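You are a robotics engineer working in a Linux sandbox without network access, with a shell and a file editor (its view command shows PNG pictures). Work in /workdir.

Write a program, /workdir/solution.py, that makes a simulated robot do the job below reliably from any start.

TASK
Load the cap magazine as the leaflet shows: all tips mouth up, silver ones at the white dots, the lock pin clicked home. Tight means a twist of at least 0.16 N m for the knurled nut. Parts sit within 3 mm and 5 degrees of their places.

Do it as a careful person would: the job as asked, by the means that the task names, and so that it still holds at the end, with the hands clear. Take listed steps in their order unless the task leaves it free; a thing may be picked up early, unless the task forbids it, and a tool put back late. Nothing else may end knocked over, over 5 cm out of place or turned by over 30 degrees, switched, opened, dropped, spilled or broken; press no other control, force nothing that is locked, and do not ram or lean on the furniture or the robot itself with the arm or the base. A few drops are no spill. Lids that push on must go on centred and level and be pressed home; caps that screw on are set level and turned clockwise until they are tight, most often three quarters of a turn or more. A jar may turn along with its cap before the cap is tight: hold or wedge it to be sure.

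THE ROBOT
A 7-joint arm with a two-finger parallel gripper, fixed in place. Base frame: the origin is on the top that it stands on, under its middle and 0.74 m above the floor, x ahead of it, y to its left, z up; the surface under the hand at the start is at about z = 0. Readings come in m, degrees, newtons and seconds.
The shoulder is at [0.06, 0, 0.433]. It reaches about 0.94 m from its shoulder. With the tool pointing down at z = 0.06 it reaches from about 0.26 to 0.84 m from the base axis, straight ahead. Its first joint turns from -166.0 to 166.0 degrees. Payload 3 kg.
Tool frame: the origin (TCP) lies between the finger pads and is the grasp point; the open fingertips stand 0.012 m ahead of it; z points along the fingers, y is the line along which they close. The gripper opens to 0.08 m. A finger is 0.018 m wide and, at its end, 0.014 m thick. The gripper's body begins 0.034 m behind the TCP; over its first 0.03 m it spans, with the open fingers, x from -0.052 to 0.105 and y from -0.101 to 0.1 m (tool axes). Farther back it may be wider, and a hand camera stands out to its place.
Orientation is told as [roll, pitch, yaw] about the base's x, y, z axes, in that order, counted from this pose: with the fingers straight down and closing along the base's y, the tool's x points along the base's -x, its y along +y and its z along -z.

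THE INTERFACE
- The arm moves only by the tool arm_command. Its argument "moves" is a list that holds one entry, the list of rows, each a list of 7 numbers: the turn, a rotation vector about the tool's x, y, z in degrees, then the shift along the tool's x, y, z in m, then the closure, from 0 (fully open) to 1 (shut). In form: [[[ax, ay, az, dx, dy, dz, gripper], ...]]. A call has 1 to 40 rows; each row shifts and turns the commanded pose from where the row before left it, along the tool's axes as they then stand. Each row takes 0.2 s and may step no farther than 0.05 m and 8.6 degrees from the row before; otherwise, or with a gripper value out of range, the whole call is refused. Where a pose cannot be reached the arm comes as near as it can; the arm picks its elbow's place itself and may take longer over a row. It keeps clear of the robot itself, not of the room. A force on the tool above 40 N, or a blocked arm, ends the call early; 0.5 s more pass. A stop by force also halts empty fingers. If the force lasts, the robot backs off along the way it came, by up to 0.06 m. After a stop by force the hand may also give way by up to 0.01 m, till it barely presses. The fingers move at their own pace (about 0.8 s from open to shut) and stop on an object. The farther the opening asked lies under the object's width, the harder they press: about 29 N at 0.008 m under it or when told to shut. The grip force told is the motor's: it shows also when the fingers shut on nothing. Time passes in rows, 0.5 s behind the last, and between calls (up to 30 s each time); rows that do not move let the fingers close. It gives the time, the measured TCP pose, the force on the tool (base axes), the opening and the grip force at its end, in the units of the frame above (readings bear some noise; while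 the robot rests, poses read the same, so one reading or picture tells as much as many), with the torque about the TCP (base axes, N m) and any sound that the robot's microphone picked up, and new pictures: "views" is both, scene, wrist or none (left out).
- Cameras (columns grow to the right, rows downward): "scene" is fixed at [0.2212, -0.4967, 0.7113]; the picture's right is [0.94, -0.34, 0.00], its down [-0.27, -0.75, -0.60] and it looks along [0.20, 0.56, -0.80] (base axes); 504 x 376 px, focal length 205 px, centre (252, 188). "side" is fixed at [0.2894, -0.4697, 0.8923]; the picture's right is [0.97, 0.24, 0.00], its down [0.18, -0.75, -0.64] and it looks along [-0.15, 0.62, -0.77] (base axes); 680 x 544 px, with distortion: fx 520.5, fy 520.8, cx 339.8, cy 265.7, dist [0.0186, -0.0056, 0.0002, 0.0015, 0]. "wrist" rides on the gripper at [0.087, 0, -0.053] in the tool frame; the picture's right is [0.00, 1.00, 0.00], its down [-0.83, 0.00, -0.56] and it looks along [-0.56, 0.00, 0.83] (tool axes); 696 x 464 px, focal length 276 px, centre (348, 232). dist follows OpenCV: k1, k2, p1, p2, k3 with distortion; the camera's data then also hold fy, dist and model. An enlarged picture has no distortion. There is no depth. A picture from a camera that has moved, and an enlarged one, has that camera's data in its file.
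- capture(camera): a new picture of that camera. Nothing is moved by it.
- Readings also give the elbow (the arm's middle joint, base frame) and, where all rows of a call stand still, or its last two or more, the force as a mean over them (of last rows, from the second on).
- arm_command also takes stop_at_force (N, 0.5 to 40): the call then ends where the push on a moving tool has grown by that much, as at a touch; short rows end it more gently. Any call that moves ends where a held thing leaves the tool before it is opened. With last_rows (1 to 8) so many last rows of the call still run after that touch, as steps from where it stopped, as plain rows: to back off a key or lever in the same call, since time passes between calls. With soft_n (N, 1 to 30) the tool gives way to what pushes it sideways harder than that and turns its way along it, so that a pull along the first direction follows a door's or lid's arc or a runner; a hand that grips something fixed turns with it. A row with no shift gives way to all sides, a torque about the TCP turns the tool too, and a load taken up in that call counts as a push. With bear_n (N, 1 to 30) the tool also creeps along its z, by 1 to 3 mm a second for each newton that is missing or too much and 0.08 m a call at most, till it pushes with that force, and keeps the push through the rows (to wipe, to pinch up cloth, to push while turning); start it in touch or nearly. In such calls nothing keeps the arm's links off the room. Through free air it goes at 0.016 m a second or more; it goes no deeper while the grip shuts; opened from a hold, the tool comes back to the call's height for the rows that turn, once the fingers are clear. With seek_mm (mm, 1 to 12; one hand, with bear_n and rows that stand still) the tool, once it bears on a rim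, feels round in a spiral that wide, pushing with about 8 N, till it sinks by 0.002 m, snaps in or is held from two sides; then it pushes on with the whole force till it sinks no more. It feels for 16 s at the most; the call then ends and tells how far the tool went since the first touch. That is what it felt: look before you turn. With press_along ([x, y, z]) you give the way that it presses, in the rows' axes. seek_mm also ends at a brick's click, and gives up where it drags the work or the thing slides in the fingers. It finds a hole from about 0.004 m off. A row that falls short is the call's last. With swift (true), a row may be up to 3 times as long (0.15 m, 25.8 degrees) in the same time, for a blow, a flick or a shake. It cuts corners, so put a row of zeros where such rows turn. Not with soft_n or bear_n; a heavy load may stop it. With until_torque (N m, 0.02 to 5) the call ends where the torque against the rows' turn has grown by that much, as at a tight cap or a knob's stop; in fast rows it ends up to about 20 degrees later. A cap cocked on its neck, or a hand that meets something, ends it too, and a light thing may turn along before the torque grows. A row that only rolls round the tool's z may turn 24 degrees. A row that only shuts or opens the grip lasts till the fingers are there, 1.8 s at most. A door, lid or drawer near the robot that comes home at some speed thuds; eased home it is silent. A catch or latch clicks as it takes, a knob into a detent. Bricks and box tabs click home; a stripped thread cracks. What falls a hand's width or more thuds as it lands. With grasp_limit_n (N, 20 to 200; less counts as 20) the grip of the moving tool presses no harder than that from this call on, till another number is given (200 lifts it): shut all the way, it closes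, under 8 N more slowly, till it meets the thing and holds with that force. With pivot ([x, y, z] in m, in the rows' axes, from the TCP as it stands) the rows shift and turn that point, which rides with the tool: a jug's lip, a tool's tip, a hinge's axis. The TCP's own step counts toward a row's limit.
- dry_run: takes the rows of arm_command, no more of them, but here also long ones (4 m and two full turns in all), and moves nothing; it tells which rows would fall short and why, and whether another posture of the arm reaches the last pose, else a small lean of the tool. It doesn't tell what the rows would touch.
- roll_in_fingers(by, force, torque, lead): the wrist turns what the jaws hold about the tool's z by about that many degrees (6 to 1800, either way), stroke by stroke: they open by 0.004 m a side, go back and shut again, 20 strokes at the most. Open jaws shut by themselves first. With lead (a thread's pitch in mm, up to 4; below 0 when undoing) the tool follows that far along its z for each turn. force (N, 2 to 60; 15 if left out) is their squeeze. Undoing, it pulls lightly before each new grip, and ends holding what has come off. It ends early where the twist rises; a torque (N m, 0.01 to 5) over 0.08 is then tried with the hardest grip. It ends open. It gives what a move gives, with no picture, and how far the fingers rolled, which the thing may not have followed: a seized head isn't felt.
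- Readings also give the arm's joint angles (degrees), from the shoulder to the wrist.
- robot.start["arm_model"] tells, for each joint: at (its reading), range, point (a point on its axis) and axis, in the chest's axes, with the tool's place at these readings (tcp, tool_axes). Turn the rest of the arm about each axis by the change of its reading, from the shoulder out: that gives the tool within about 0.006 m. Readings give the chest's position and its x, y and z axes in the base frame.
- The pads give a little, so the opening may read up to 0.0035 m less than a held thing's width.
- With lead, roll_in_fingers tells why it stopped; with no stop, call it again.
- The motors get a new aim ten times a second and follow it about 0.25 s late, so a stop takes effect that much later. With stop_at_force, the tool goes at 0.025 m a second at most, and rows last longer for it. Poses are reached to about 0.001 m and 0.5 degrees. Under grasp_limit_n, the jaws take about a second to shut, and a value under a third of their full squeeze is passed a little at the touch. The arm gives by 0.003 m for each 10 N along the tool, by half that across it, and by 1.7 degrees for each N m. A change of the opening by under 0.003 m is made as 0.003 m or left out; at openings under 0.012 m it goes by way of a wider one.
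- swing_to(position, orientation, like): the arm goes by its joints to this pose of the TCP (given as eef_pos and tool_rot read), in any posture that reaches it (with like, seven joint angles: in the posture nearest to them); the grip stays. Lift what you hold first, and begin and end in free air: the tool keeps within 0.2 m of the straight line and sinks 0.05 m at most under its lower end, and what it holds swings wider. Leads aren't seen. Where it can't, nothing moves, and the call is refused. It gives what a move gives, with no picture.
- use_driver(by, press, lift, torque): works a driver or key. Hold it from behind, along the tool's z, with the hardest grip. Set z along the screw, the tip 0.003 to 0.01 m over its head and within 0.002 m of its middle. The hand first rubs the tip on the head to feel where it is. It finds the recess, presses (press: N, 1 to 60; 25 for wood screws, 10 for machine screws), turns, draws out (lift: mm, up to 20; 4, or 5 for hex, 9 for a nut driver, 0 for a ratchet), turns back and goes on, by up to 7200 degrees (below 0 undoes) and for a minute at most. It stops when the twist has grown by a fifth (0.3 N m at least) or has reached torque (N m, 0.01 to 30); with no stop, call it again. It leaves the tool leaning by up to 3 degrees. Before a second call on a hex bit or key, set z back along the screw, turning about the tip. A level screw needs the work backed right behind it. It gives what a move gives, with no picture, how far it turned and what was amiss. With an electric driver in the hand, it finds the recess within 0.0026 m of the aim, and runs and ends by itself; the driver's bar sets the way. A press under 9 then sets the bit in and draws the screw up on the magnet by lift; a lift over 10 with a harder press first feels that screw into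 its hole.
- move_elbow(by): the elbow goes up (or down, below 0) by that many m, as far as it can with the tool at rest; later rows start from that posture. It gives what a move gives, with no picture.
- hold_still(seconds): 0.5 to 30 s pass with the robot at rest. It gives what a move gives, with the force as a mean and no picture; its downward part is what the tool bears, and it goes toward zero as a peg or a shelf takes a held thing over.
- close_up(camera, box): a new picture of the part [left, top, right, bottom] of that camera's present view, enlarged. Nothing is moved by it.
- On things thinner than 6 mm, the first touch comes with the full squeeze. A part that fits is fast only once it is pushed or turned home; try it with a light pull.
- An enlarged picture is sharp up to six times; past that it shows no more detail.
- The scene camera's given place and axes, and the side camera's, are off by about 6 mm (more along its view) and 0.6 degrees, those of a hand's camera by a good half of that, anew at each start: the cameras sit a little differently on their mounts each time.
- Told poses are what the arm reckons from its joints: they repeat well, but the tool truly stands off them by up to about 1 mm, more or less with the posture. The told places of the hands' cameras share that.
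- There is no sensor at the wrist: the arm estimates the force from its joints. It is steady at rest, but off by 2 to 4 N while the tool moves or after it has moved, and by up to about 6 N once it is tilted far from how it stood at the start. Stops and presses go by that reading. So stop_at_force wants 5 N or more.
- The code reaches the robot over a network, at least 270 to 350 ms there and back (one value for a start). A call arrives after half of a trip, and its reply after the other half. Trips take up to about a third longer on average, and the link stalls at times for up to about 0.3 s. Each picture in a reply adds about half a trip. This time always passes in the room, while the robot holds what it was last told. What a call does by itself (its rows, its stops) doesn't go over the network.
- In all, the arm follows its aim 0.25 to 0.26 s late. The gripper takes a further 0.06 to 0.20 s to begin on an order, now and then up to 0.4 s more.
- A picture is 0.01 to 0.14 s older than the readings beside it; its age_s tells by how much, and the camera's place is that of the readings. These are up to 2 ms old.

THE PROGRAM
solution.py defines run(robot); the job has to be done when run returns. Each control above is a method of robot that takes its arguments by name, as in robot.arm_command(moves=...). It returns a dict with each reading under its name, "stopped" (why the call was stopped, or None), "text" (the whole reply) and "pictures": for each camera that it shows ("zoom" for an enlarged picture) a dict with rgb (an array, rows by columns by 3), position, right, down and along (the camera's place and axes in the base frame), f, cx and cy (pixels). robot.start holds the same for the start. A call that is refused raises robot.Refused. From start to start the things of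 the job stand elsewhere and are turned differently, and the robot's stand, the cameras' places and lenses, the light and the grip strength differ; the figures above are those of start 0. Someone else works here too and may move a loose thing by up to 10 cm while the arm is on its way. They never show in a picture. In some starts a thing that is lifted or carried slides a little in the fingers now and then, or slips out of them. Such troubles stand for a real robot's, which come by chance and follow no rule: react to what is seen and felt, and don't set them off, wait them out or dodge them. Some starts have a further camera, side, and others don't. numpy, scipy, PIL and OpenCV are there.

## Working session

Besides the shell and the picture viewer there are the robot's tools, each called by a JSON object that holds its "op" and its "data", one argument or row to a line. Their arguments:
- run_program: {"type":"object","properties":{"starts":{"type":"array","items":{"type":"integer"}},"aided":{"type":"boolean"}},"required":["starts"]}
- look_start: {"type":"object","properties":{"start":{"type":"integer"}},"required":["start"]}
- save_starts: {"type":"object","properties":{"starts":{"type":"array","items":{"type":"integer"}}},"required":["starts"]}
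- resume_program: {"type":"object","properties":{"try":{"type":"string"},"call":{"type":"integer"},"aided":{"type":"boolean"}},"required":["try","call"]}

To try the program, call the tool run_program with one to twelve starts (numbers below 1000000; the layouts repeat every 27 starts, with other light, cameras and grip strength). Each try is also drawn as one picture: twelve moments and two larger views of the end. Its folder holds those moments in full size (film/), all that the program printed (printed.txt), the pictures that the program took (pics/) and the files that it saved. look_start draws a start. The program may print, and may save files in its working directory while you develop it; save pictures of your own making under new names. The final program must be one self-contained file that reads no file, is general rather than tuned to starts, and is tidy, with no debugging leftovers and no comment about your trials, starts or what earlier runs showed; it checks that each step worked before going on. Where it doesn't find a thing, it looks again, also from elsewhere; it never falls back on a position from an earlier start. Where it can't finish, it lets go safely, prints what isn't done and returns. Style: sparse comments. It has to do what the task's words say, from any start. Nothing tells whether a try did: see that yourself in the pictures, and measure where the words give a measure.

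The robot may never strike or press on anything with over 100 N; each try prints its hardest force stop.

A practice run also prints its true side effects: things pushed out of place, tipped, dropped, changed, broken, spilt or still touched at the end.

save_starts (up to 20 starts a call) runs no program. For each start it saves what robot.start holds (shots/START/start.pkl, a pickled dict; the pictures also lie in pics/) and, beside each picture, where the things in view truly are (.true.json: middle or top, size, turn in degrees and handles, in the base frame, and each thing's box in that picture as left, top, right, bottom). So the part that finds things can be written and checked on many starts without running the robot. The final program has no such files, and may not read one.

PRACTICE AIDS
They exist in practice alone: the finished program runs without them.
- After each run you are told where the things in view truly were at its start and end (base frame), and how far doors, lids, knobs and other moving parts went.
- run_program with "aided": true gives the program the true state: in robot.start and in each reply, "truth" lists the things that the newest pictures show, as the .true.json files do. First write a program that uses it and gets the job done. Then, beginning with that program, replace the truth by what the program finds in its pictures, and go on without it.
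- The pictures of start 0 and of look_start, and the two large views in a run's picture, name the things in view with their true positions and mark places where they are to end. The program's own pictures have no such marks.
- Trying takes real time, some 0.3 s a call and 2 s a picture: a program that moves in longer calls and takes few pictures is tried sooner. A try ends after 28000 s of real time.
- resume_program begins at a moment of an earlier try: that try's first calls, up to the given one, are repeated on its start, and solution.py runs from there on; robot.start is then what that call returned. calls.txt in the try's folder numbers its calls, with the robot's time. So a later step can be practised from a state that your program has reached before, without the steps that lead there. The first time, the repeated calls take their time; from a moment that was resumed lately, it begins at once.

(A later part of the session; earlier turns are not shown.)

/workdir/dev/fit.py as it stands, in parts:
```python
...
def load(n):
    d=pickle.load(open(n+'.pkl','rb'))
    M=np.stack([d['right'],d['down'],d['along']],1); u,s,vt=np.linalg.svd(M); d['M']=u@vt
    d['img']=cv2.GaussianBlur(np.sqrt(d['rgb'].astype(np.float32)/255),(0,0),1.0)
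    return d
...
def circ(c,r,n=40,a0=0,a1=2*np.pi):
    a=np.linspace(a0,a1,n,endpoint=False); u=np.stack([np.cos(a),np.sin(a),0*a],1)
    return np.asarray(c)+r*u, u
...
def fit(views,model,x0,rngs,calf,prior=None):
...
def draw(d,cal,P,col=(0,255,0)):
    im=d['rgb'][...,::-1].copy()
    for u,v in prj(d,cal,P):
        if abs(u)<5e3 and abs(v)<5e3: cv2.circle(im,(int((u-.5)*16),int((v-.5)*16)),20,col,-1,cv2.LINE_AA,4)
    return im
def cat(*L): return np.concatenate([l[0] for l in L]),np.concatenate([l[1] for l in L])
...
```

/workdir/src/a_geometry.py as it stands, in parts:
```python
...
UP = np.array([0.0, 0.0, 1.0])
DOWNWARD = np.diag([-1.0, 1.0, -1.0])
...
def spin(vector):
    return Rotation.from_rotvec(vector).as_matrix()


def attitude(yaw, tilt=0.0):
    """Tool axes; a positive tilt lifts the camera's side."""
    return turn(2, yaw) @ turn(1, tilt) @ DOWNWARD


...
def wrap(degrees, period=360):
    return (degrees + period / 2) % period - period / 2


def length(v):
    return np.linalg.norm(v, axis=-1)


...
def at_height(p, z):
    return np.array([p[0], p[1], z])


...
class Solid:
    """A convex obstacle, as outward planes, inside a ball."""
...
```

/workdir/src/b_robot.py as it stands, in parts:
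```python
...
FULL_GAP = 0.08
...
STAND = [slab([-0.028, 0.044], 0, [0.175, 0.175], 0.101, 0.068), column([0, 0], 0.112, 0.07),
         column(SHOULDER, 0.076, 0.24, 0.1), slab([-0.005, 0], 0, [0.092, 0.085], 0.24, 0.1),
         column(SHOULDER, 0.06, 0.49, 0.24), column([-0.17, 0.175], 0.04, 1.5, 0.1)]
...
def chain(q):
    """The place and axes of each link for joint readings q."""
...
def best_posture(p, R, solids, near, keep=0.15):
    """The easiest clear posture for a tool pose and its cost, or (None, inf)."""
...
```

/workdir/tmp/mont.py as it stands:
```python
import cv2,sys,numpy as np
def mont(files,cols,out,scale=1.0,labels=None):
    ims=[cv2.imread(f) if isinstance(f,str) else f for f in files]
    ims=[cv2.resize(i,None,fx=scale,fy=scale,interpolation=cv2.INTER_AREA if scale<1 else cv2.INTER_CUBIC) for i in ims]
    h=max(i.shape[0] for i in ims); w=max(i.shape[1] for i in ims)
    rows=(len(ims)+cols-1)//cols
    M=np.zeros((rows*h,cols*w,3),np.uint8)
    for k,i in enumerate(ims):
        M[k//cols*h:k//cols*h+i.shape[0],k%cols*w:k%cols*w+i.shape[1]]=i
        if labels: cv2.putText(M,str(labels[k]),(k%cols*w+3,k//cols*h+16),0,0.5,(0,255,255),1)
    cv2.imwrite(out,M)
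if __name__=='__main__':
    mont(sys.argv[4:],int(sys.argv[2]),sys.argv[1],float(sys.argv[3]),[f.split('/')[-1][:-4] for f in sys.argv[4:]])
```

```bash
cd /workdir; cat src/c_arm.py src/d_picture.py dev/fit.py dev/e5.py
```

```text
# ---------------------------------------------------------------- moving

class Arm:
    def __init__(self, robot):
        self.robot = robot
        self.closure = 0.0
        self.sounds = ''
        self.take(robot.start)

    def take(self, reply):
        self.p = np.array(reply['eef_pos'], float)
        self.R = Rotation.from_euler('xyz', reply['tool_rot'], degrees=True).as_matrix() @ DOWNWARD
        self.q = np.array(reply['joint angles'], float)
        self.gap = reply['finger_gap']
        self.force = np.array(reply['wrist_force'], float)
        self.stopped = reply['stopped']
        self.text = reply['text']
        return reply

    def rows(self, way, step, bend=6.0):
        rows, p, R = [], self.p, self.R
        for goal, axes in way:
            vector = Rotation.from_matrix(R.T @ axes).as_rotvec()
            n = int(max(1, np.ceil(length(goal - p) / step), np.ceil(np.degrees(length(vector)) / bend)))
            for i in range(n):
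                shift = (R @ spin(vector * i / n)).T @ (goal - p) / n
                rows.append([*np.degrees(vector / n).tolist(), *shift.tolist(), self.closure])
            p, R = goal, axes
        return rows

    def send(self, rows, **options):
        for i in range(0, len(rows), 40):
            self.take(self.robot.arm_command(moves=[rows[i:i + 40]], **options))
            if self.stopped:
                return False
        return True

    def move(self, p, R=None, step=0.015, **options):
        """A straight move; False if it was stopped."""
        return self.send(self.rows([(p, self.R if R is None else R)], step), **options)

    def swing(self, q):
        p, R = chain(q)[-1]
        angles = Rotation.from_matrix(R @ DOWNWARD).as_euler('xyz', degrees=True)
        self.take(self.robot.swing_to(position=p.tolist(), orientation=angles.tolist(), like=q.tolist()))
        return not self.stopped

    def set_gap(self, gap):
        self.closure = float(np.clip(1 - gap / FULL_GAP, 0, 1))
        self.send([[0, 0, 0, 0, 0, 0, self.closure]])

    def rest(self, seconds=0.5):
        self.take(self.robot.hold_still(seconds=seconds))


# ---------------------------------------------------------------- pictures

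class Picture:
    """A hand-camera picture. mount is the camera's offset (shift, turn) from where the robot believes it."""

    def __init__(self, data, mount, gap):
        self.rgb = np.asarray(data['rgb'])
        self.f, self.middle = data['f'], np.array([data['cx'], data['cy']], float)
        u, _, v = np.linalg.svd(np.stack([data['right'], data['down'], data['along']], 1).astype(float))
        self.told_at, self.told_axes = np.array(data['position'], float), u @ v
        self.mount, self.gap = mount, gap
        self.tool_R = self.told_axes @ CAMERA_AXES.T
        self.tool_p = self.told_at - self.tool_R @ CAMERA_AT
        self.soft = cv2.GaussianBlur(np.sqrt(self.rgb.astype(np.float32) / 255), (0, 0), 1.0)

    def frame(self):
        return self.told_at + self.told_axes @ self.mount[:3], self.told_axes @ spin(self.mount[3:])

    @property
    def eye(self):
        return self.frame()[0]

    def project(self, P):
        eye, axes = self.frame()
        d = (P - eye) @ axes
        return d[..., :2] / np.maximum(d[..., 2:], 1e-3) * self.f + self.middle

    def ground(self, uv, z):
        eye, axes = self.frame()
        ray = np.concatenate([(uv - self.middle) / self.f, np.ones_like(uv[..., :1])], -1) @ axes.T
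        return eye + ray * ((z - eye[2]) / np.minimum(ray[..., 2:], -0.05))

    def hand_mask(self):
        mask = np.zeros(self.rgb.shape[:2], np.uint8)
        pad = shell((-10, -1, -6), (10, 15, 13), 30)
        for side in (1, -1):
            for piece in (pad, np.vstack([pad[pad[:, 2] < 0], shell((-12, 10, -36), (12, 27, -20), 30)])):
                uv = self.project(place_points((piece + [0, self.gap / 2, 0]) * [1, side, 1], self.tool_p, self.tool_R))
                cv2.fillConvexPoly(mask, cv2.convexHull(np.clip(uv, -2e4, 2e4).astype(np.int32)), 1)
        return mask

    def sample(self, image, uv):
        flat = (uv.reshape(-1, uv.shape[-2], 2) - 0.5).astype(np.float32)
        return cv2.remap(image, flat, None, cv2.INTER_LINEAR).reshape(uv.shape[:-1] + image.shape[2:])


import sys; sys.path[:0]=['/workdir/tmp','/workdir/dev']
from base import *
from mont import mont
from scipy.optimize import least_squares
def load(n):
    d=pickle.load(open(n+'.pkl','rb'))
    M=np.stack([d['right'],d['down'],d['along']],1); u,s,vt=np.linalg.svd(M); d['M']=u@vt
    d['img']=cv2.GaussianBlur(np.sqrt(d['rgb'].astype(np.float32)/255),(0,0),1.0)
    return d
def camof(d,cal):
    return d['position']+d['M']@cal[:3], d['M']@Rot.from_rotvec(cal[3:6]).as_matrix()
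def prj(d,cal,P):
    C,M=camof(d,cal); q=(P-C)@M
    return q[...,:2]/q[...,2:]*d['f']+[d['cx'],d['cy']]
def circ(c,r,n=40,a0=0,a1=2*np.pi):
    a=np.linspace(a0,a1,n,endpoint=False); u=np.stack([np.cos(a),np.sin(a),0*a],1)
    return np.asarray(c)+r*u, u
def edges(d,cal,P,N,rng):
    q=prj(d,cal,P); T=np.cross([0,0,1.],N); t=prj(d,cal,P+T*1e-4)-q; t/=np.linalg.norm(t,axis=1,keepdims=True)
    n=np.stack([t[:,1],-t[:,0]],1); sc=((prj(d,cal,P+N*1e-4)-q)*n).sum(1)/1e-4; n*=np.sign(sc)[:,None]; sc=abs(sc)
    s=np.linspace(-1,1,61); L=np.maximum(rng*sc,3)
    S=q[:,None]+n[:,None]*(s[None,:,None]*L[:,None,None])-.5
    v=cv2.remap(d['img'],S[...,0].astype('f'),S[...,1].astype('f'),cv2.INTER_CUBIC)
    g=np.linalg.norm(v[:,2:]-v[:,:-2],axis=2); k=np.clip((g*(1-.3*s[1:-1]**2)).argmax(1),1,57); i=np.arange(len(P))
    a,b,c=g[i,k-1],g[i,k],g[i,k+1]; off=np.clip(.5*(a-c)/(a-2*b+c-1e-9),-1,1)
    e=q+n*((k+1+off-30)/30*L)[:,None]
    h,w=v.shape[:2]; H,W=d['img'].shape[:2]
    ok=(S[...,0].min(1)>1)&(S[...,0].max(1)<W-2)&(S[...,1].min(1)>1)&(S[...,1].max(1)<H-2)&(b/(L/15)>0.006)
    return e,n,sc,ok
def fit(views,model,x0,rngs,calf,prior=None):
    x=np.array(x0,float)
    for r in rngs:
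        P,N=model(x); ob=[edges(d,calf(x),P,N,r) for d in views]
        def res(x):
            P,_=model(x); o=[(((prj(d,calf(x),P)-e)*n).sum(1)/sc)[ok]*1e3 for d,(e,n,sc,ok) in zip(views,ob)]
            return np.concatenate(o+([prior(x)] if prior else []))
        s=least_squares(res,x,loss='cauchy',f_scale=max(r*1e3/6,.08),x_scale=1e-3); x=s.x
    print('n',len(s.fun),'med',np.median(abs(s.fun)),[round(float(np.median(abs((((prj(d,calf(x),model(x)[0])-e)*n).sum(1)/sc)[ok]*1e3))),3) for d,(e,n,sc,ok) in zip(views,ob)])
    return x
def draw(d,cal,P,col=(0,255,0)):
    im=d['rgb'][...,::-1].copy()
    for u,v in prj(d,cal,P):
        if abs(u)<5e3 and abs(v)<5e3: cv2.circle(im,(int((u-.5)*16),int((v-.5)*16)),20,col,-1,cv2.LINE_AA,4)
    return im
def cat(*L): return np.concatenate([l[0] for l in L]),np.concatenate([l[1] for l in L])
def ortho(d,cal,c,half,res):
    g=np.arange(-half,half,res)+res/2; X,Y=np.meshgrid(g,-g); P=np.stack([X+c[0],Y+c[1],0*X+c[2]],-1)
    q=prj(d,cal,P)-.5
    return cv2.remap(d['rgb'][...,::-1].copy(),q[...,0].astype('f'),q[...,1].astype('f'),cv2.INTER_LINEAR)
def dee(c,r,flat,yaw,n=30):
    a=np.arccos(np.clip(flat/r,-1,1)); P,N=circ(c,r,n,yaw+a+.1,yaw+2*np.pi-a); u=np.array([np.cos(yaw),np.sin(yaw),0]); v=np.array([-u[1],u[0],0])
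    t=np.linspace(-.85,.85,12)*r*np.sin(a)
    return cat((P,N),(np.asarray(c)+flat*u+t[:,None]*v,np.tile(u,(12,1))))
def tri(views,cal,pts):
    A=0;b=0
    for d,(u,v) in zip(views,pts):
        C,M=camof(d,cal); r=M@[(u-d['cx'])/d['f'],(v-d['cy'])/d['f'],1]; r/=np.linalg.norm(r); Q=np.eye(3)-np.outer(r,r); A=A+Q; b=b+Q@C
    return np.linalg.solve(A,b)
import pickle
np.set_printoptions(precision=4, suppress=True, linewidth=160)
def run(robot):
    a = Arm(robot); S = STAND + [Solid([UP], [0.3 * UP])]
    out = []
    def shot(name, box=None):
        r = robot.capture(camera='wrist') if box is None else robot.close_up(camera='wrist', box=box)
        d = dict(list(r['pictures'].values())[0]); d['truth'] = r['truth']; d['gap'] = a.gap; d['name'] = name; out.append(d)
        return Picture(d, np.zeros(6), a.gap)
    def station(eye, yaw, tilt):
        R = attitude(yaw, tilt); q, c = best_posture(eye - R @ CAMERA_AT, R, S, a.q)
        a.swing(q); a.rest()
    a.closure = 1
    a.move(at_height(a.p, 0.42), step=0.04)
    station(np.array([0.35, 0.1, 0.6]), 20, 15)
    pic = shot('over')
    g = np.arange(-0.1, 0.8, .003); X, Y = np.meshgrid(g, g - 0.2); P = np.stack([X, Y, 0 * X + .032], -1)
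    rgb = pic.rgb.astype(np.float32); warm = ((rgb[..., 0] - rgb[..., 2]) / (rgb[..., 0] + rgb[..., 2] + 20) > 0.2).astype(np.float32)
    m = pic.sample(warm, pic.project(P)); k = np.zeros((47, 47), np.float32); cv2.circle(k, (23, 23), 23, 1, -1)
    sc = cv2.filter2D(m, -1, k / k.sum()); c = P.reshape(-1, 3)[sc.argmax()]
    ang = np.arange(0, 360, 3.); pp = c + heading(ang)[:, None] * np.array([.076, .08, .085])[None, :, None]; pp[..., 2] = .05
    pp2 = pp.copy(); pp2[..., 2] = .02
    s = (pic.sample(warm, pic.project(pp)) * pic.sample(warm, pic.project(pp2))).mean(1); s = s + np.roll(s, 1) + np.roll(s, -1); yaw = wrap(ang[s.argmax()])
    print('drum', c, sc.max(), yaw, list(robot.start['pictures']), pic.f, pic.rgb.shape)
    u, v = heading(yaw), heading(yaw + 90)
    for k, du in enumerate((0.3, 0, -0.33)):
        e = c + du * u - 0.07 * v - SHOULDER; e[2] = 0; e = SHOULDER + unit(e) * np.clip(length(e), 0.33, 0.55); e[2] = 0.48
        station(e, yaw + 90, 20)
        shot(f'full{k}')
        for j, box in enumerate(([0, 0, 378, 252], [318, 0, 696, 252], [0, 212, 378, 464], [318, 212, 696, 464])): shot(f'tile{k}{j}', box)
    pickle.dump(dict(pics=out, drum=c, yaw=yaw), open('survey.pkl', 'wb'))
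```

```bash
cd /workdir; cat dev/base.py; cat tmp/mont.py; ls runs; ls shots/1 shots/1/pics; python3 -c "
import json
d=json.load(open('shots/1/pics/000_scene.true.json'))
print(type(d))
for t in (d if isinstance(d,list) else d.get('things',d)): print(t)
" | cut -c1-260
```

```text
import numpy as np, cv2, pickle, time
from scipy.spatial.transform import Rotation as Rot
np.set_printoptions(precision=4, suppress=True, linewidth=160)
R0 = np.diag([-1., 1, -1])
def rot(axis, deg):
    a = np.asarray(axis, float)
    return Rot.from_rotvec(a / np.linalg.norm(a) * np.radians(deg)).as_matrix()
def from_rpy(rpy): return Rot.from_euler('xyz', rpy, degrees=True).as_matrix() @ R0
def to_rpy(R): return Rot.from_matrix(R @ R0).as_euler('xyz', degrees=True)
def pose(yaw, tilt=0): return rot([0, 0, 1], yaw) @ rot([0, 1, 0], tilt) @ R0
class Bot:
    def __init__(s, robot):
        s.r = robot; s.last = robot.start; s.g = 0; s.log = []
    @property
    def p(s): return np.array(s.last['eef_pos'])
    @property
    def R(s): return from_rpy(s.last['tool_rot'])
    def rows(s, p, R, step=0.04, ang=8, p0=None, Rs=None):
        p0 = s.p if p0 is None else p0; Rs = s.R if Rs is None else Rs
        rv = Rot.from_matrix(Rs.T @ R).as_rotvec()
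        n = int(max(1, np.ceil(np.linalg.norm(p - p0) / step), np.ceil(np.degrees(np.linalg.norm(rv)) / ang)))
        out = []
        for i in range(n):
            Ri = Rs @ Rot.from_rotvec(rv * i / n).as_matrix()
            out.append([*np.degrees(rv / n), *(Ri.T @ (p - p0) / n), s.g])
        return [[float(v) for v in r] for r in out]
    def go(s, p, R=None, step=0.04, ang=8, **k):
        p = np.array(p, float); R = s.R if R is None else R
        rows = s.rows(p, R, step, ang)
        for i in range(0, len(rows), 40):
            s.last = s.r.arm_command(moves=[rows[i:i + 40]], **k)
            if s.last['stopped']: print('STOP', s.last['stopped']); break
        return s.last
    def err(s, p, R): return (s.p - p) * 1000, np.degrees(Rot.from_matrix(s.R @ R.T).as_rotvec())
    def grip(s, g, **k):
        s.g = g; s.last = s.r.arm_command(moves=[[[0, 0, 0, 0, 0, 0, g]]], **k); return s.last
    def shot(s, cam, name, box=None):
        r = s.r.capture(camera=cam) if box is None else s.r.close_up(camera=cam, box=[int(b) for b in box])
        pic = r['pictures'][cam if box is None else 'zoom']
        d = dict(pic); d['read'] = {k: v for k, v in s.last.items() if k not in ('pictures', 'text', 'arm_model')}; d['truth'] = r.get('truth')
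        pickle.dump(d, open(name + '.pkl', 'wb')); cv2.imwrite(name + '.png', pic['rgb'][..., ::-1])
        return pic
def proj(c, P):
    d = np.asarray(P) - c['position']; w = d @ c['along']
    return np.stack([d @ c['right'] / w * c['f'] + c['cx'], d @ c['down'] / w * c['f'] + c['cy']], -1)
def ray(c, u, v): return c['along'] + c['right'] * (u - c['cx']) / c['f'] + c['down'] * (v - c['cy']) / c['f']
def hit(c, u, v, z):
    d = ray(c, u, v); return c['position'] + d * (z - c['position'][2]) / d[2]
CAMP = np.array([0.087, 0, -0.053])
def camnow(b):
    R = b.R; a = np.array([-0.5625, 0, 0.8268]); d = np.array([-0.8268, 0, -0.5625])
    return dict(position=b.p + R @ CAMP, right=R[:, 1], down=R @ d, along=R @ a, f=275.9, cx=348., cy=232.)
def zoom(b, name, P, half):
    c = camnow(b); P = np.array(P)
    pts = proj(c, [P + [i * half, j * half, 0] for i in (-1, 1) for j in (-1, 1)] + [P + [0, 0, half*.5]])
    ring = proj(c, [P + [np.cos(a) * half, np.sin(a) * half, 0] for a in np.arange(0, 6.3, .3)])
    lo = np.maximum(ring.min(0), 0); hi = np.minimum(ring.max(0), [696, 464])
    return b.shot('wrist', name, [*lo, *hi])
def view(b, P, yaw, h, off=0.0, tilt=0):
    R = pose(yaw, tilt); back = rot([0, 0, 1], yaw) @ [-1, 0, 0]
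    C = np.array(P) + [0, 0, h] + back * off
    return b.go(C - R @ CAMP, R)
import cv2,sys,numpy as np
def mont(files,cols,out,scale=1.0,labels=None):
    ims=[cv2.imread(f) if isinstance(f,str) else f for f in files]
    ims=[cv2.resize(i,None,fx=scale,fy=scale,interpolation=cv2.INTER_AREA if scale<1 else cv2.INTER_CUBIC) for i in ims]
    h=max(i.shape[0] for i in ims); w=max(i.shape[1] for i in ims)
    rows=(len(ims)+cols-1)//cols
    M=np.zeros((rows*h,cols*w,3),np.uint8)
    for k,i in enumerate(ims):
        M[k//cols*h:k//cols*h+i.shape[0],k%cols*w:k%cols*w+i.shape[1]]=i
        if labels: cv2.putText(M,str(labels[k]),(k%cols*w+3,k//cols*h+16),0,0.5,(0,255,255),1)
    cv2.imwrite(out,M)
if __name__=='__main__':
    mont(sys.argv[4:],int(sys.argv[2]),sys.argv[1],float(sys.argv[3]),[f.split('/')[-1][:-4] for f in sys.argv[4:]])
003_start1
004_start1
005_start1
006_start1
007_start1
008_start1
009_start1
010_start1
011_start29
011_start33
011_start39
011_start40
011_start42
011_start43
011_start47
011_start50
011_start52
shots/1:
pics
start.pkl

shots/1/pics:
000_scene.json
000_scene.png
000_scene.true.json
000_side.json
000_side.png
000_side.true.json
000_wrist.json
000_wrist.png
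000_wrist.true.json
<class 'dict'>
{'name': 'pocket wheel', 'centre': [0.405, 0.374, 0.013], 'size': [0.121, 0.121, 0.025], 'yaw': 170.0, 'tilt': 0, 'foot_top_z': [0.0, 0.025], 'box': [229, 250, 277, 302]}
{'name': 'copper tip', 'centre': [0.559, 0.486, 0.012], 'size': [0.016, 0.016, 0.023], 'yaw': -95.0, 'tilt': 0, 'foot_top_z': [0.0, 0.023], 'box': [175, 316, 184, 325]}
{'name': 'copper tip', 'centre': [0.485, 0.487, 0.012], 'size': [0.016, 0.016, 0.023], 'yaw': 52.0, 'tilt': 0, 'foot_top_z': [0.0, 0.023], 'box': [208, 321, 216, 329]}
{'name': 'copper tip', 'centre': [0.573, 0.352, 0.012], 'size': [0.016, 0.016, 0.023], 'yaw': -121.0, 'tilt': 0, 'foot_top_z': [0.0, 0.023], 'box': [186, 255, 193, 263]}
{'name': 'copper tip', 'centre': [0.744, 0.39, 0.016], 'size': [0.016, 0.016, 0.023], 'yaw': -171.0, 'tilt': 0, 'foot_top_z': [0.004, 0.027], 'box': [113, 264, 123, 272]}
{'name': 'copper tip', 'centre': [0.583, 0.416, 0.012], 'size': [0.016, 0.016, 0.023], 'yaw': -8.0, 'tilt': 0, 'foot_top_z': [0.0, 0.023], 'box': [174, 282, 182, 290]}
{'name': 'copper tip', 'centre': [0.75, 0.351, 0.016], 'size': [0.016, 0.016, 0.023], 'yaw': -171.0, 'tilt': 0, 'foot_top_z': [0.004, 0.027], 'box': [118, 249, 127, 256]}
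{'name': 'silver tip', 'centre': [0.16, -0.073, 0.012], 'size': [0.016, 0.016, 0.023], 'yaw': 50.0, 'tilt': 0, 'foot_top_z': [0.0, 0.023]}
{'name': 'silver tip', 'centre': [0.208, -0.028, 0.016], 'size': [0.016, 0.016, 0.023], 'yaw': -124.0, 'tilt': 0, 'foot_top_z': [0.004, 0.027]}
{'name': 'silver tip', 'centre': [0.246, -0.25, 0.012], 'size': [0.016, 0.016, 0.023], 'yaw': -111.0, 'tilt': 0, 'foot_top_z': [0.0, 0.023]}
{'name': 'silver tip', 'centre': [0.242, -0.05, 0.016], 'size': [0.016, 0.016, 0.023], 'yaw': -124.0, 'tilt': 0, 'foot_top_z': [0.004, 0.027]}
{'name': 'drum cover', 'centre': [0.298, 0.071, 0.009], 'size': [0.154, 0.127, 0.018], 'yaw': 150.0, 'tilt': 0, 'foot_top_z': [0.0, 0.018], 'box': [269, 168, 312, 198]}
{'name': 'knurled nut', 'centre': [0.665, 0.25, 0.008], 'size': [0.031, 0.029, 0.016], 'yaw': -55.0, 'tilt': 0, 'foot_top_z': [0.0, 0.016], 'box': [162, 217, 174, 227]}
{'name': 'lock pin', 'centre': [0.373, -0.102, 0.008], 'size': [0.016, 0.016, 0.039], 'yaw': -104.0, 'tilt': 90, 'foot_top_z': [0.0, 0.016]}
{'name': 'pin block', 'centre': [0.417, -0.021, 0.011], 'size': [0.04, 0.04, 0.021], 'yaw': -135.0, 'tilt': 0, 'foot_top_z': [0.0, 0.021], 'box': [251, 154, 265, 168]}
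{'name': 'leaflet', 'centre': [0.671, -0.069, 0.133], 'size': [0.42, 0.193, 0.265], 'yaw': -124.0, 'tilt': 0, 'foot_top_z': [0.0, 0.265], 'box': [91, 56, 247, 197]}
```

View /workdir/start0/pics/000_side.png

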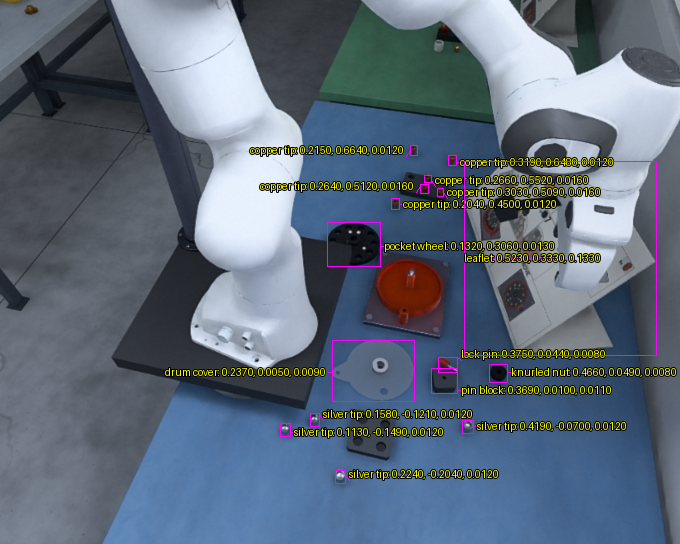

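```bash
cd /workdir; python3 -c "
import json
d=json.load(open('shots/1/pics/000_scene.true.json'))
print(d.keys())
for k in d:
    if k!='things': print(k,str(d[k])[:1500])
"; ls runs/011_start29 runs/010_start1; cat runs/010_start1/calls.txt | head -20; python3 -c "
import pickle
s=pickle.load(open('runs/011_start29/survey.pkl','rb'))
t=s['pics'][0]['truth']; print(type(t), t.keys() if isinstance(t,dict) else t[:2])
"
```

```text
dict_keys(['time_s', 'things'])
time_s 0.0
runs/010_start1:
calls.txt
film
film.png
pics
printed.txt
solution.py

runs/011_start29:
calls.txt
film
film.png
pics
printed.txt
solution.py
survey.pkl
1 2.6 s swing_to
2 4.0 s hold_still
3 5.4 s hold_still
4 9.8 s swing_to
5 11.1 s hold_still
6 12.4 s hold_still
7 16.8 s swing_to
8 18.1 s hold_still
9 19.5 s hold_still
10 20.6 s arm_command
11 21.6 s arm_command
12 22.7 s arm_command
13 24.0 s hold_still
14 25.0 s arm_command
15 26.4 s hold_still
16 27.4 s arm_command
17 28.7 s hold_still
18 30.4 s arm_command
19 31.8 s hold_still
20 33.1 s hold_still
<class 'list'> [{'name': 'pocket wheel', 'centre': [0.317, 0.459, 0.013], 'size': [0.121, 0.121, 0.025], 'yaw': -29.0, 'tilt': 0, 'foot_top_z': [0.0, 0.025]}, {'name': 'copper tip', 'centre': [0.116, 0.525, 0.012], 'size': [0.016, 0.016, 0.023], 'yaw': 22.0, 'tilt': 0, 'foot_top_z': [0.0, 0.023]}]
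```

```bash
cd /workdir; ls runs/008_start1 tmp; cat dev/e3.py; python3 -c "
import numpy as np; print(np.load('tmp/cal1.npy'))"
```

```text
runs/008_start1:
calls.txt
copper_tip0.pkl
copper_tip0.png
copper_tip1.pkl
copper_tip1.png
coverhub.pkl
coverhub.png
drum0.pkl
drum0.png
drum1.pkl
drum1.png
drum2.pkl
drum2.png
drum3.pkl
drum3.png
drum_cover0.pkl
drum_cover0.png
drum_cover1.pkl
drum_cover1.png
film
film.png
knurled_nut0.pkl
knurled_nut0.png
knurled_nut1.pkl
knurled_nut1.png
lock_pin0.pkl
lock_pin0.png
lock_pin1.pkl
lock_pin1.png
pics
pin_block0.pkl
pin_block0.png
pin_block1.pkl
pin_block1.png
printed.txt
shaft0.pkl
shaft0.png
shaft1.pkl
shaft1.png
shaft2.pkl
shaft2.png
shaft3.pkl
shaft3.png
silver_tip0.pkl
silver_tip0.png
silver_tip1.pkl
silver_tip1.png
solution.py
wheel0.pkl
wheel0.png
wheel1.pkl
wheel1.png
wheel2.pkl
wheel2.png
wheel3.pkl
wheel3.png
wheel4.pkl
wheel4.png
wheel5.pkl
wheel5.png
wheel6.pkl
wheel6.png
wheelhub.pkl
wheelhub.png

tmp:
cal1.npy
grid.py
ls2.py
ls_truth.py
m.png
m2.png
mont.py
plate.py
w1.py
w2.py
w3.py
w4.py
def run(robot):
    b = Bot(robot)
    def probe(name, p0, R, d, step, via=None):
        rows = []; pp, RR = b.p, b.R
        for w in (via or []) + [p0]:
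            rows += b.rows(np.array(w), R, 1, 90, pp, RR); pp, RR = np.array(w), R
        n0 = len(rows)
        rows += [[0, 0, 0, *(R.T @ d * step).tolist(), b.g]] * (40 - n0)
        t = time.time(); r = robot.dry_run(moves=[rows])
        print(name, 'n0', n0, p0, '%.1fs' % (time.time() - t), r['text'][:420])
    b.go([0.2, 0.45, 0.25], pose(60))
    print(b.last['joint angles'], b.p, chain(np.array(b.last['joint angles']))[-1])
    Y = np.array([0, -1., 0]); Z = np.array([0, 0, -1.])
    probe('A box', [0.08, 0.33, 0.03], pose(-90), Y, .002)
    probe('A2 cam', [0.08, 0.38, 0.03], pose(90), Y, .002)
    probe('A3 body', [0.08, 0.38, 0.03], pose(0), Y, .002)
    probe('B fingers', [0.08, 0.29, 0.09], pose(-90), Y, .002)
    probe('C down', [0.12, 0.20, 0.17], pose(-90), Z, .002, via=[[0.15, .3, .2]])
    print(robot.capture(camera='scene').keys())
    print(robot.close_up(camera='wrist', box=[0.5, 0.5, 100.2, 100])['text'][:600])
[ 0.00145417  0.00157658 -0.00083192 -0.00868961 -0.00538045  0.00227909]
```

```bash
cd /workdir; cat tmp/w3.py | head -40; python3 tmp/mont.py tmp/m.png 4 0.5 runs/008_start1/{drum0,drum2,shaft0,shaft1,shaft2,wheelhub,coverhub,knurled_nut1,lock_pin0,copper_tip1,silver_tip0,drum_cover0}.png
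```

```text
import sys; sys.path[:0]=['dev']
from fit import *
D='runs/008_start1/'; cal=np.load('tmp/cal1.npy')
V=[load(D+f'drum{k}') for k in range(4)]+[load(D+'drum_cover0')]
mont([ortho(d,cal,[.435,.14,.035],.12,.00055) for d in V[:4]]+[ortho(load(D+f'drum_cover{k}'),cal,[.298,.071,.003],.12,.00055) for k in (0,1)]+[cv2.resize(cv2.imread(D+n+'.png'),(436,290)) for n in ('copper_tip0','silver_tip1')],4,'tmp/m.png')
```

View /workdir/tmp/m.png

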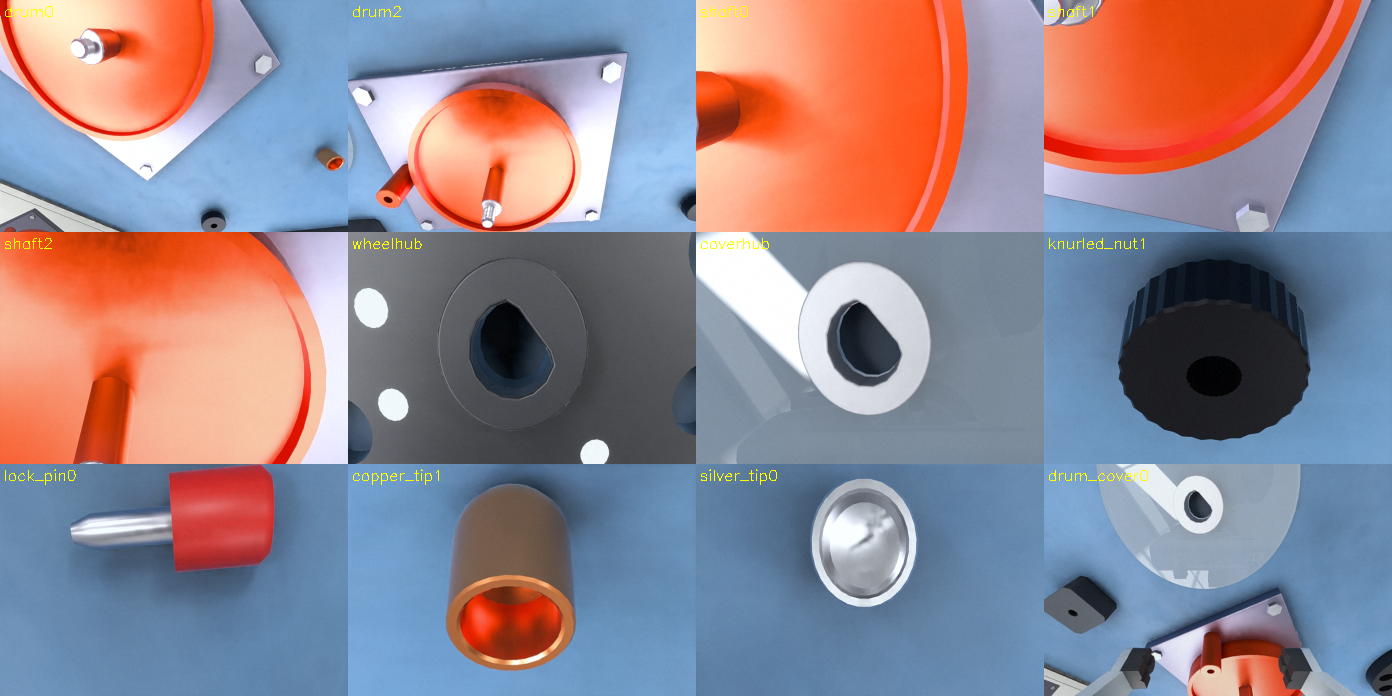

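```bash
cd /workdir; cat > tmp/w5.py <<'E'
import sys; sys.path[:0]=['dev']
from fit import *
D='runs/008_start1/'; cal=np.load('tmp/cal1.npy')
V=[load(D+f'drum{k}') for k in range(4)]
def model(x):
    c=np.array([x[0],x[1],0]); u=np.array([np.cos(x[2]),np.sin(x[2]),0])
    return cat(circ(c+[0,0,.032],.068,60),circ(c+[0,0,.032],.0635,60),circ(c+.08*u+[0,0,.0505],.003,20),circ(c+.08*u+[0,0,.0505],.0088,20))
x=fit(V,model,[.477,.159,np.radians(-135)],[.003,.002,.001],lambda x:cal); print(x[:2],np.degrees(x[2]))
mont([draw(d,cal,model(x)[0]) for d in V],2,'tmp/m.png',.7)
E
python3 tmp/w5.py
cat > src/c_arm.py <<'E'
# ---------------------------------------------------------------- moving

class Arm:
    """Keeps the readings and the commanded pose (aim, axes), from which all rows are counted."""

    def __init__(self, robot):
        self.robot = robot
        self.closure = 0.0
        self.take(robot.start)
        self.aim, self.axes = self.p, self.R

    def take(self, reply):
        self.p = np.array(reply['eef_pos'], float)
        self.R = Rotation.from_euler('xyz', reply['tool_rot'], degrees=True).as_matrix() @ DOWNWARD
        self.q = np.array(reply['joint angles'], float)
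        self.gap = reply['finger_gap']
        self.force = np.array(reply['wrist_force'], float)
        self.stopped = reply['stopped']
        self.text = reply['text']
        return reply

    def rows(self, way, step, bend):
        rows, p, R = [], self.aim, self.axes
        for goal, axes in way:
            vector = Rotation.from_matrix(R.T @ axes).as_rotvec()
            n = int(max(1, np.ceil(length(goal - p) / step), np.ceil(np.degrees(length(vector)) / bend)))
            for i in range(n):
                shift = (R @ spin(vector * i / n)).T @ (goal - p) / n
                rows.append([*np.degrees(vector / n).tolist(), *shift.tolist(), self.closure])
            p, R = goal, axes
        return rows

    def send(self, rows, **options):
        for i in range(0, len(rows), 40):
            self.take(self.robot.arm_command(moves=[rows[i:i + 40]], **options))
            if self.stopped:
                return False
        return True

    def follow(self, way, step=0.015, bend=6.0, **options):
        """Straight moves through poses; False if the arm was stopped."""
        done = self.send(self.rows(way, step, bend), **options)
        self.aim, self.axes = way[-1] if done else (self.p, self.R)
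        return done

    def move(self, p, R=None, step=0.015, **options):
        return self.follow([(p, self.axes if R is None else R)], step, **options)

    def swing(self, q):
        p, R = chain(q)[-1]
        angles = Rotation.from_matrix(R @ DOWNWARD).as_euler('xyz', degrees=True)
        self.take(self.robot.swing_to(position=p.tolist(), orientation=angles.tolist(), like=q.tolist()))
        self.aim, self.axes = (self.p, self.R) if self.stopped else (p, R)
        return not self.stopped

    def set_gap(self, gap, **options):
        self.closure = float(np.clip(1 - gap / FULL_GAP, 0, 1))
        self.send([[0, 0, 0, 0, 0, 0, self.closure]], **options)

    def rest(self, seconds=0.5):
        self.take(self.robot.hold_still(seconds=seconds))


E
cat > dev/e6.py <<'E'
import pickle
np.set_printoptions(precision=4, suppress=True, linewidth=160)
def run(robot):
    a = Arm(robot); S = STAND + [Solid([UP], [0 * UP])]
    def say(n): print(n, (a.p * 1000).round(1), 'aim', ((a.aim - a.p) * 1000).round(1), 'F', a.force.round(1), 'gap', round(a.gap * 1000, 1), a.stopped, [l for l in a.text.split('\n') if 'sound' in l.lower() or 'heard' in l.lower()])
    def goto(p, R):
        a.move(at_height(a.aim, 0.16), step=0.03)
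        q, c = best_posture(at_height(p, 0.16), R, S, a.q); a.swing(q); a.move(p, R, 0.02)
    def shot(n):
        r = robot.capture(camera='wrist'); cv2.imwrite(n + '.png', r['pictures']['wrist']['rgb'][..., ::-1]); return r.get('truth')
    C = np.array(DRUM); U = DRUMYAW
    W = np.array([0.405, 0.374, 0.0263]); WY = 170
    d = wrap(U - WY)
    y0 = 10
    a.set_gap(0.05)
    goto(W + 0.03 * UP, attitude(y0)); a.move(W, step=0.005); a.rest(); say('at wheel'); a.set_gap(0); say('grip'); shot('wheel_grip')
    a.move(W + 0.05 * UP); a.rest(); say('lift'); print(a.text)
    shot('wheel_held')
    for k, (off, dy) in enumerate([((0, 0), 0), ((0.0015, 0), 0), ((0, 0.003), 0), ((0, 0), 4), ((0, 0), 0)]):
        P = C + [*off, 0]
        if k == 0: goto(at_height(P, 0.115), attitude(y0 + d + dy))
        else: a.move(at_height(P, 0.115), attitude(y0 + d + dy))
        a.rest(); say(f'over {off} {dy}')
        a.move(at_height(P, 0.051), step=0.003, stop_at_force=8); say('down'); a.rest(); say('rest')
        shot(f'down{k}')
        if k < 4: a.move(at_height(a.aim, 0.115), step=0.008)
    a.set_gap(0.05); a.move(at_height(a.aim, 0.16)); print([t for t in shot('placed') if 'wheel' in t['name']])
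E
```

```text
n 392 med 0.1815927947990511 [0.197, 0.165, 0.197, 0.191]
[0.4771 0.1589] -135.2657909529929
```

View /workdir/tmp/m.png

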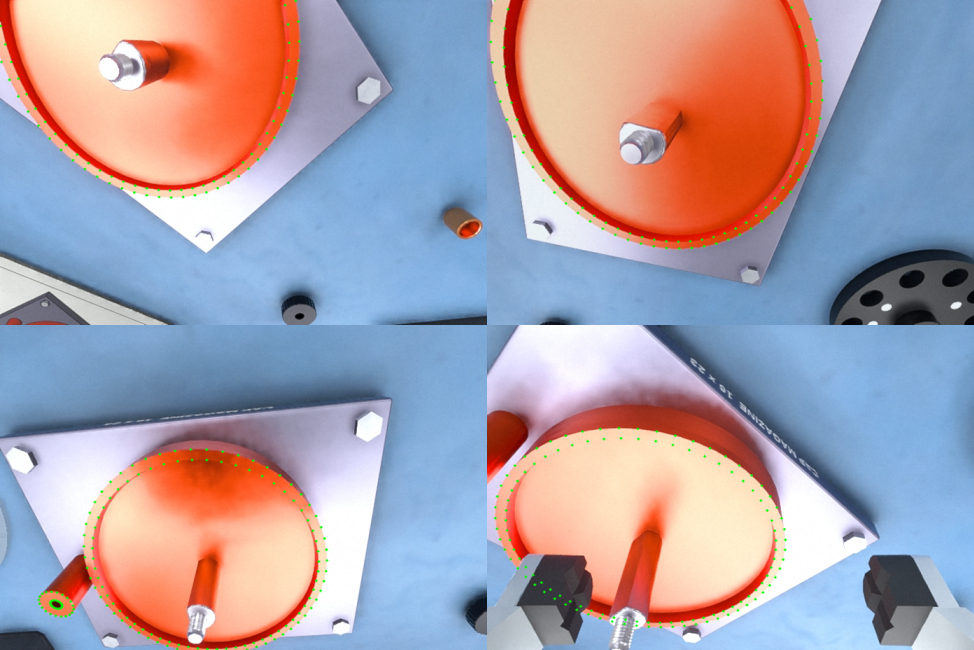

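```bash
cd /workdir; cat > x.sh <<'E'
#!/bin/bash
cd /workdir; cat src/[a-d]_* dev/$1.py > solution.py
E
chmod +x x.sh; sed -i 's/^import pickle$/import pickle\nDRUM, DRUMYAW = [0.4771, 0.1589], -135.2/' dev/e6.py; ./x.sh e6
```

```text
(no output)
```

{"op": "run_program", "data": {
  "starts": [1],
  "aided": true
}}

```text
start 1: the program crashed; ended at 18 s after 11 calls; force stops 0; side effects: rev wheel is still touched; picture: runs/012_start1/film.png
truly, at the start (base frame, m): pocket wheel middle [0.405, 0.374, 0.013], turned 170.0 degrees; copper tip middle [0.559, 0.486, 0.012], turned -95.0 degrees; copper tip middle [0.485, 0.487, 0.012], turned 52.0 degrees; copper tip middle [0.573, 0.352, 0.012], turned -121.0 degrees; copper tip middle [0.744, 0.39, 0.016], turned -171.0 degrees; copper tip middle [0.583, 0.416, 0.012], turned -8.0 degrees; copper tip middle [0.75, 0.351, 0.016], turned -171.0 degrees; silver tip middle [0.16, -0.073, 0.012], turned 50.0 degrees; silver tip middle [0.208, -0.028, 0.016], turned -124.0 degrees; silver tip middle [0.246, -0.25, 0.012], turned -111.0 degrees; silver tip middle [0.242, -0.05, 0.016], turned -124.0 degrees; drum cover middle [0.298, 0.071, 0.009], turned 150.0 degrees; knurled nut middle [0.665, 0.25, 0.008], turned -55.0 degrees; lock pin middle [0.373, -0.102, 0.008], turned -104.0 degrees; pin block middle [0.417, -0.021, 0.011], turned -135.0 degrees; leaflet middle [0.671, -0.069, 0.133], turned -124.0 degrees
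truly, at the end (base frame, m): pocket wheel middle [0.406, 0.374, 0.062], turned 170.0 degrees; copper tip middle [0.559, 0.486, 0.012], turned -95.0 degrees; copper tip middle [0.485, 0.487, 0.012], turned 52.0 degrees; copper tip middle [0.573, 0.352, 0.012], turned -121.0 degrees; copper tip middle [0.744, 0.39, 0.016], turned -171.0 degrees; copper tip middle [0.583, 0.416, 0.012], turned -8.0 degrees; copper tip middle [0.75, 0.351, 0.016], turned -171.0 degrees; silver tip middle [0.16, -0.073, 0.012], turned 50.0 degrees; silver tip middle [0.208, -0.028, 0.016], turned -124.0 degrees; silver tip middle [0.246, -0.25, 0.012], turned -111.0 degrees; silver tip middle [0.242, -0.05, 0.016], turned -124.0 degrees; drum cover middle [0.298, 0.071, 0.009], turned 150.0 degrees; knurled nut middle [0.665, 0.25, 0.008], turned -55.0 degrees; lock pin middle [0.373, -0.102, 0.008], turned -104.0 degrees; copper tip block middle [0.724, 0.387, 0.008], turned -171.0 degrees; pin block middle [0.417, -0.021, 0.011], turned -135.0 degrees
at wheel [404.7 373.6  26.6] aim [ 0.3  0.4 -0.3] F [-0.6  0.5 -0.5] gap 50.1 None []
grip [404.6 373.6  26.6] aim [ 0.4  0.4 -0.3] F [-1.7  0.2 -0.8] gap 29.6 None []
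lift [405.2 373.6  76.1] aim [-0.2  0.4  0.2] F [-0.5 -0.5 -2.4] gap 29.6 None []
time_s: 17.6
eef_pos: [0.4052, 0.3736, 0.0761]
tool_rot: [0.0, 0.1, 10.1]
wrist_force: [-0.5, -0.5, -2.4]
mean force: [-0.4, -0.5, -2.26]
wrist_torque: [-0.07, -0.11, -0.2]
finger_gap: 0.0296
grasp_force: 38.0
joint angles: [47.2, 36.4, 0.1, 130.6, 0.0, 13.1, 37.2]
elbow: [0.2319, 0.1859, 0.6388]
chest position: [-0.0, -0.0, 0.433]
chest axes: [[1.0, 0.0, 0.0], [0.0, 1.0, 0.0], [0.0, 0.0, 1.0]]
Traceback (most recent call last):
  File "solution.py", line 359, in run
    P = C + [*off, 0]
        ~~^~~~~~~~~~~
ValueError: operands could not be broadcast together with shapes (2,) (3,)
```

```bash
cd /workdir; sed -i 's/C = np.array(DRUM)/C = np.array([*DRUM, 0])/; s/; print(a.text)//' dev/e6.py; ./x.sh e6
```

```text
(no output)
```

{"op": "run_program", "data": {
  "starts": [1],
  "aided": true
}}

```text
start 1: the program ran to its end; ended at 74 s after 45 calls; force stops 0; side effects: none; picture: runs/013_start1/film.png
truly, at the start (base frame, m): pocket wheel middle [0.405, 0.374, 0.013], turned 170.0 degrees; copper tip middle [0.559, 0.486, 0.012], turned -95.0 degrees; copper tip middle [0.485, 0.487, 0.012], turned 52.0 degrees; copper tip middle [0.573, 0.352, 0.012], turned -121.0 degrees; copper tip middle [0.744, 0.39, 0.016], turned -171.0 degrees; copper tip middle [0.583, 0.416, 0.012], turned -8.0 degrees; copper tip middle [0.75, 0.351, 0.016], turned -171.0 degrees; silver tip middle [0.16, -0.073, 0.012], turned 50.0 degrees; silver tip middle [0.208, -0.028, 0.016], turned -124.0 degrees; silver tip middle [0.246, -0.25, 0.012], turned -111.0 degrees; silver tip middle [0.242, -0.05, 0.016], turned -124.0 degrees; drum cover middle [0.298, 0.071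, 0.009], turned 150.0 degrees; knurled nut middle [0.665, 0.25, 0.008], turned -55.0 degrees; lock pin middle [0.373, -0.102, 0.008], turned -104.0 degrees; pin block middle [0.417, -0.021, 0.011], turned -135.0 degrees; leaflet middle [0.671, -0.069, 0.133], turned -124.0 degrees
truly, at the end (base frame, m): pocket wheel middle [0.477, 0.159, 0.039], turned -135.0 degrees; copper tip middle [0.559, 0.486, 0.012], turned -95.0 degrees; copper tip middle [0.485, 0.487, 0.012], turned 52.0 degrees; copper tip middle [0.573, 0.352, 0.012], turned -121.0 degrees; copper tip middle [0.744, 0.39, 0.016], turned -171.0 degrees; copper tip middle [0.583, 0.416, 0.012], turned -8.0 degrees; copper tip middle [0.75, 0.351, 0.016], turned -171.0 degrees; silver tip middle [0.16, -0.073, 0.012], turned 50.0 degrees; silver tip middle [0.208, -0.028, 0.016], turned -124.0 degrees; silver tip middle [0.246, -0.25, 0.012], turned -111.0 degrees; silver tip middle [0.242, -0.05, 0.016], turned -124.0 degrees; drum cover middle [0.298, 0.071, 0.009], turned 150.0 degrees; knurled nut middle [0.665, 0.25, 0.008], turned -55.0 degrees; lock pin middle [0.373, -0.102, 0.008], turned -104.0 degrees; pin block middle [0.417, -0.021, 0.011], turned -135.0 degrees; leaflet middle [0.671, -0.069, 0.133], turned -124.0 degrees
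at wheel [404.7 373.6  26.6] aim [ 0.3  0.4 -0.3] F [-0.6  0.5 -0.5] gap 50.1 None []
grip [404.6 373.6  26.6] aim [ 0.4  0.4 -0.3] F [-1.7  0.2 -0.8] gap 29.6 None []
lift [405.3 373.9  76.4] aim [-0.3  0.1 -0.1] F [-0.3 -0.4 -2.3] gap 29.6 None []
over (0, 0) 0 [477.  158.9 115.2] aim [ 0.1  0.  -0.2] F [-0.7 -0.5 -2.1] gap 29.6 None []
down [477.2 158.4  52.5] aim [-0.1  0.5 -1.5] F [-1.6 -1.4  3. ] gap 29.6 None []
rest [477.  158.5  52.4] aim [ 0.1  0.4 -1.4] F [-1.4  0.3  1.8] gap 29.6 None []
over (0.0015, 0) 0 [478.  159.2 115.4] aim [ 0.6 -0.3 -0.4] F [-0.4 -0.3 -3. ] gap 29.6 None []
down [478.4 159.   94.1] aim [0. 0. 0.] F [ 0.5  0.3 -2.5] gap 29.6 stopped in row 9: the force on the tool changed by as much as was asked; the commanded pose now lies on the row's line, as far along as the tool got []
rest [478.4 158.9  94.2] aim [ 0.   0.1 -0.1] F [ 0.4  0.1 -2.4] gap 29.6 None []
over (0, 0.003) 0 [478.  161.6 115.1] aim [-0.9  0.3 -0.1] F [-0.5 -0.6 -3.1] gap 29.6 None []
down [476.4 161.1  94.3] aim [0. 0. 0.] F [-0.4  0.8 -2.1] gap 29.6 stopped in row 9: the force on the tool changed by as much as was asked; the commanded pose now lies on the row's line, as far along as the tool got []
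rest [476.6 161.1  94.2] aim [-0.2  0.   0.1] F [-3.  -2.4 -0.6] gap 29.6 None []
over (0, 0) 4 [478.2 159.4 114.9] aim [-1.1 -0.5  0.1] F [-0.3 -0.2 -2.3] gap 29.6 None []
down [477.1 157.9  72.2] aim [0. 0. 0.] F [-4.1 -2.4 -1.2] gap 29.6 stopped in row 17: the force on the tool changed by as much as was asked; the commanded pose now lies on the row's line, as far along as the tool got []
rest [477.1 157.9  72.1] aim [0.  0.  0.1] F [-3.9 -2.3 -1.5] gap 29.6 None []
over (0, 0) 0 [478.3 160.7 115.1] aim [-1.2 -1.8 -0.1] F [-1.   0.2 -2.8] gap 29.6 None []
down [477.2 158.7  76.4] aim [0. 0. 0.] F [-0.7 -2.8 -2.2] gap 29.6 stopped in row 15: the force on the tool changed by as much as was asked; the commanded pose now lies on the row's line, as far along as the tool got []
rest [477.2 158.7  76.4] aim [0. 0. 0.] F [-2.5 -5.7 -1.7] gap 29.6 None []
[{'name': 'pocket wheel', 'centre': [0.477, 0.159, 0.039], 'size': [0.121, 0.121, 0.025], 'yaw': -135.0, 'tilt': 0, 'foot_top_z': [0.026, 0.051]}]
```

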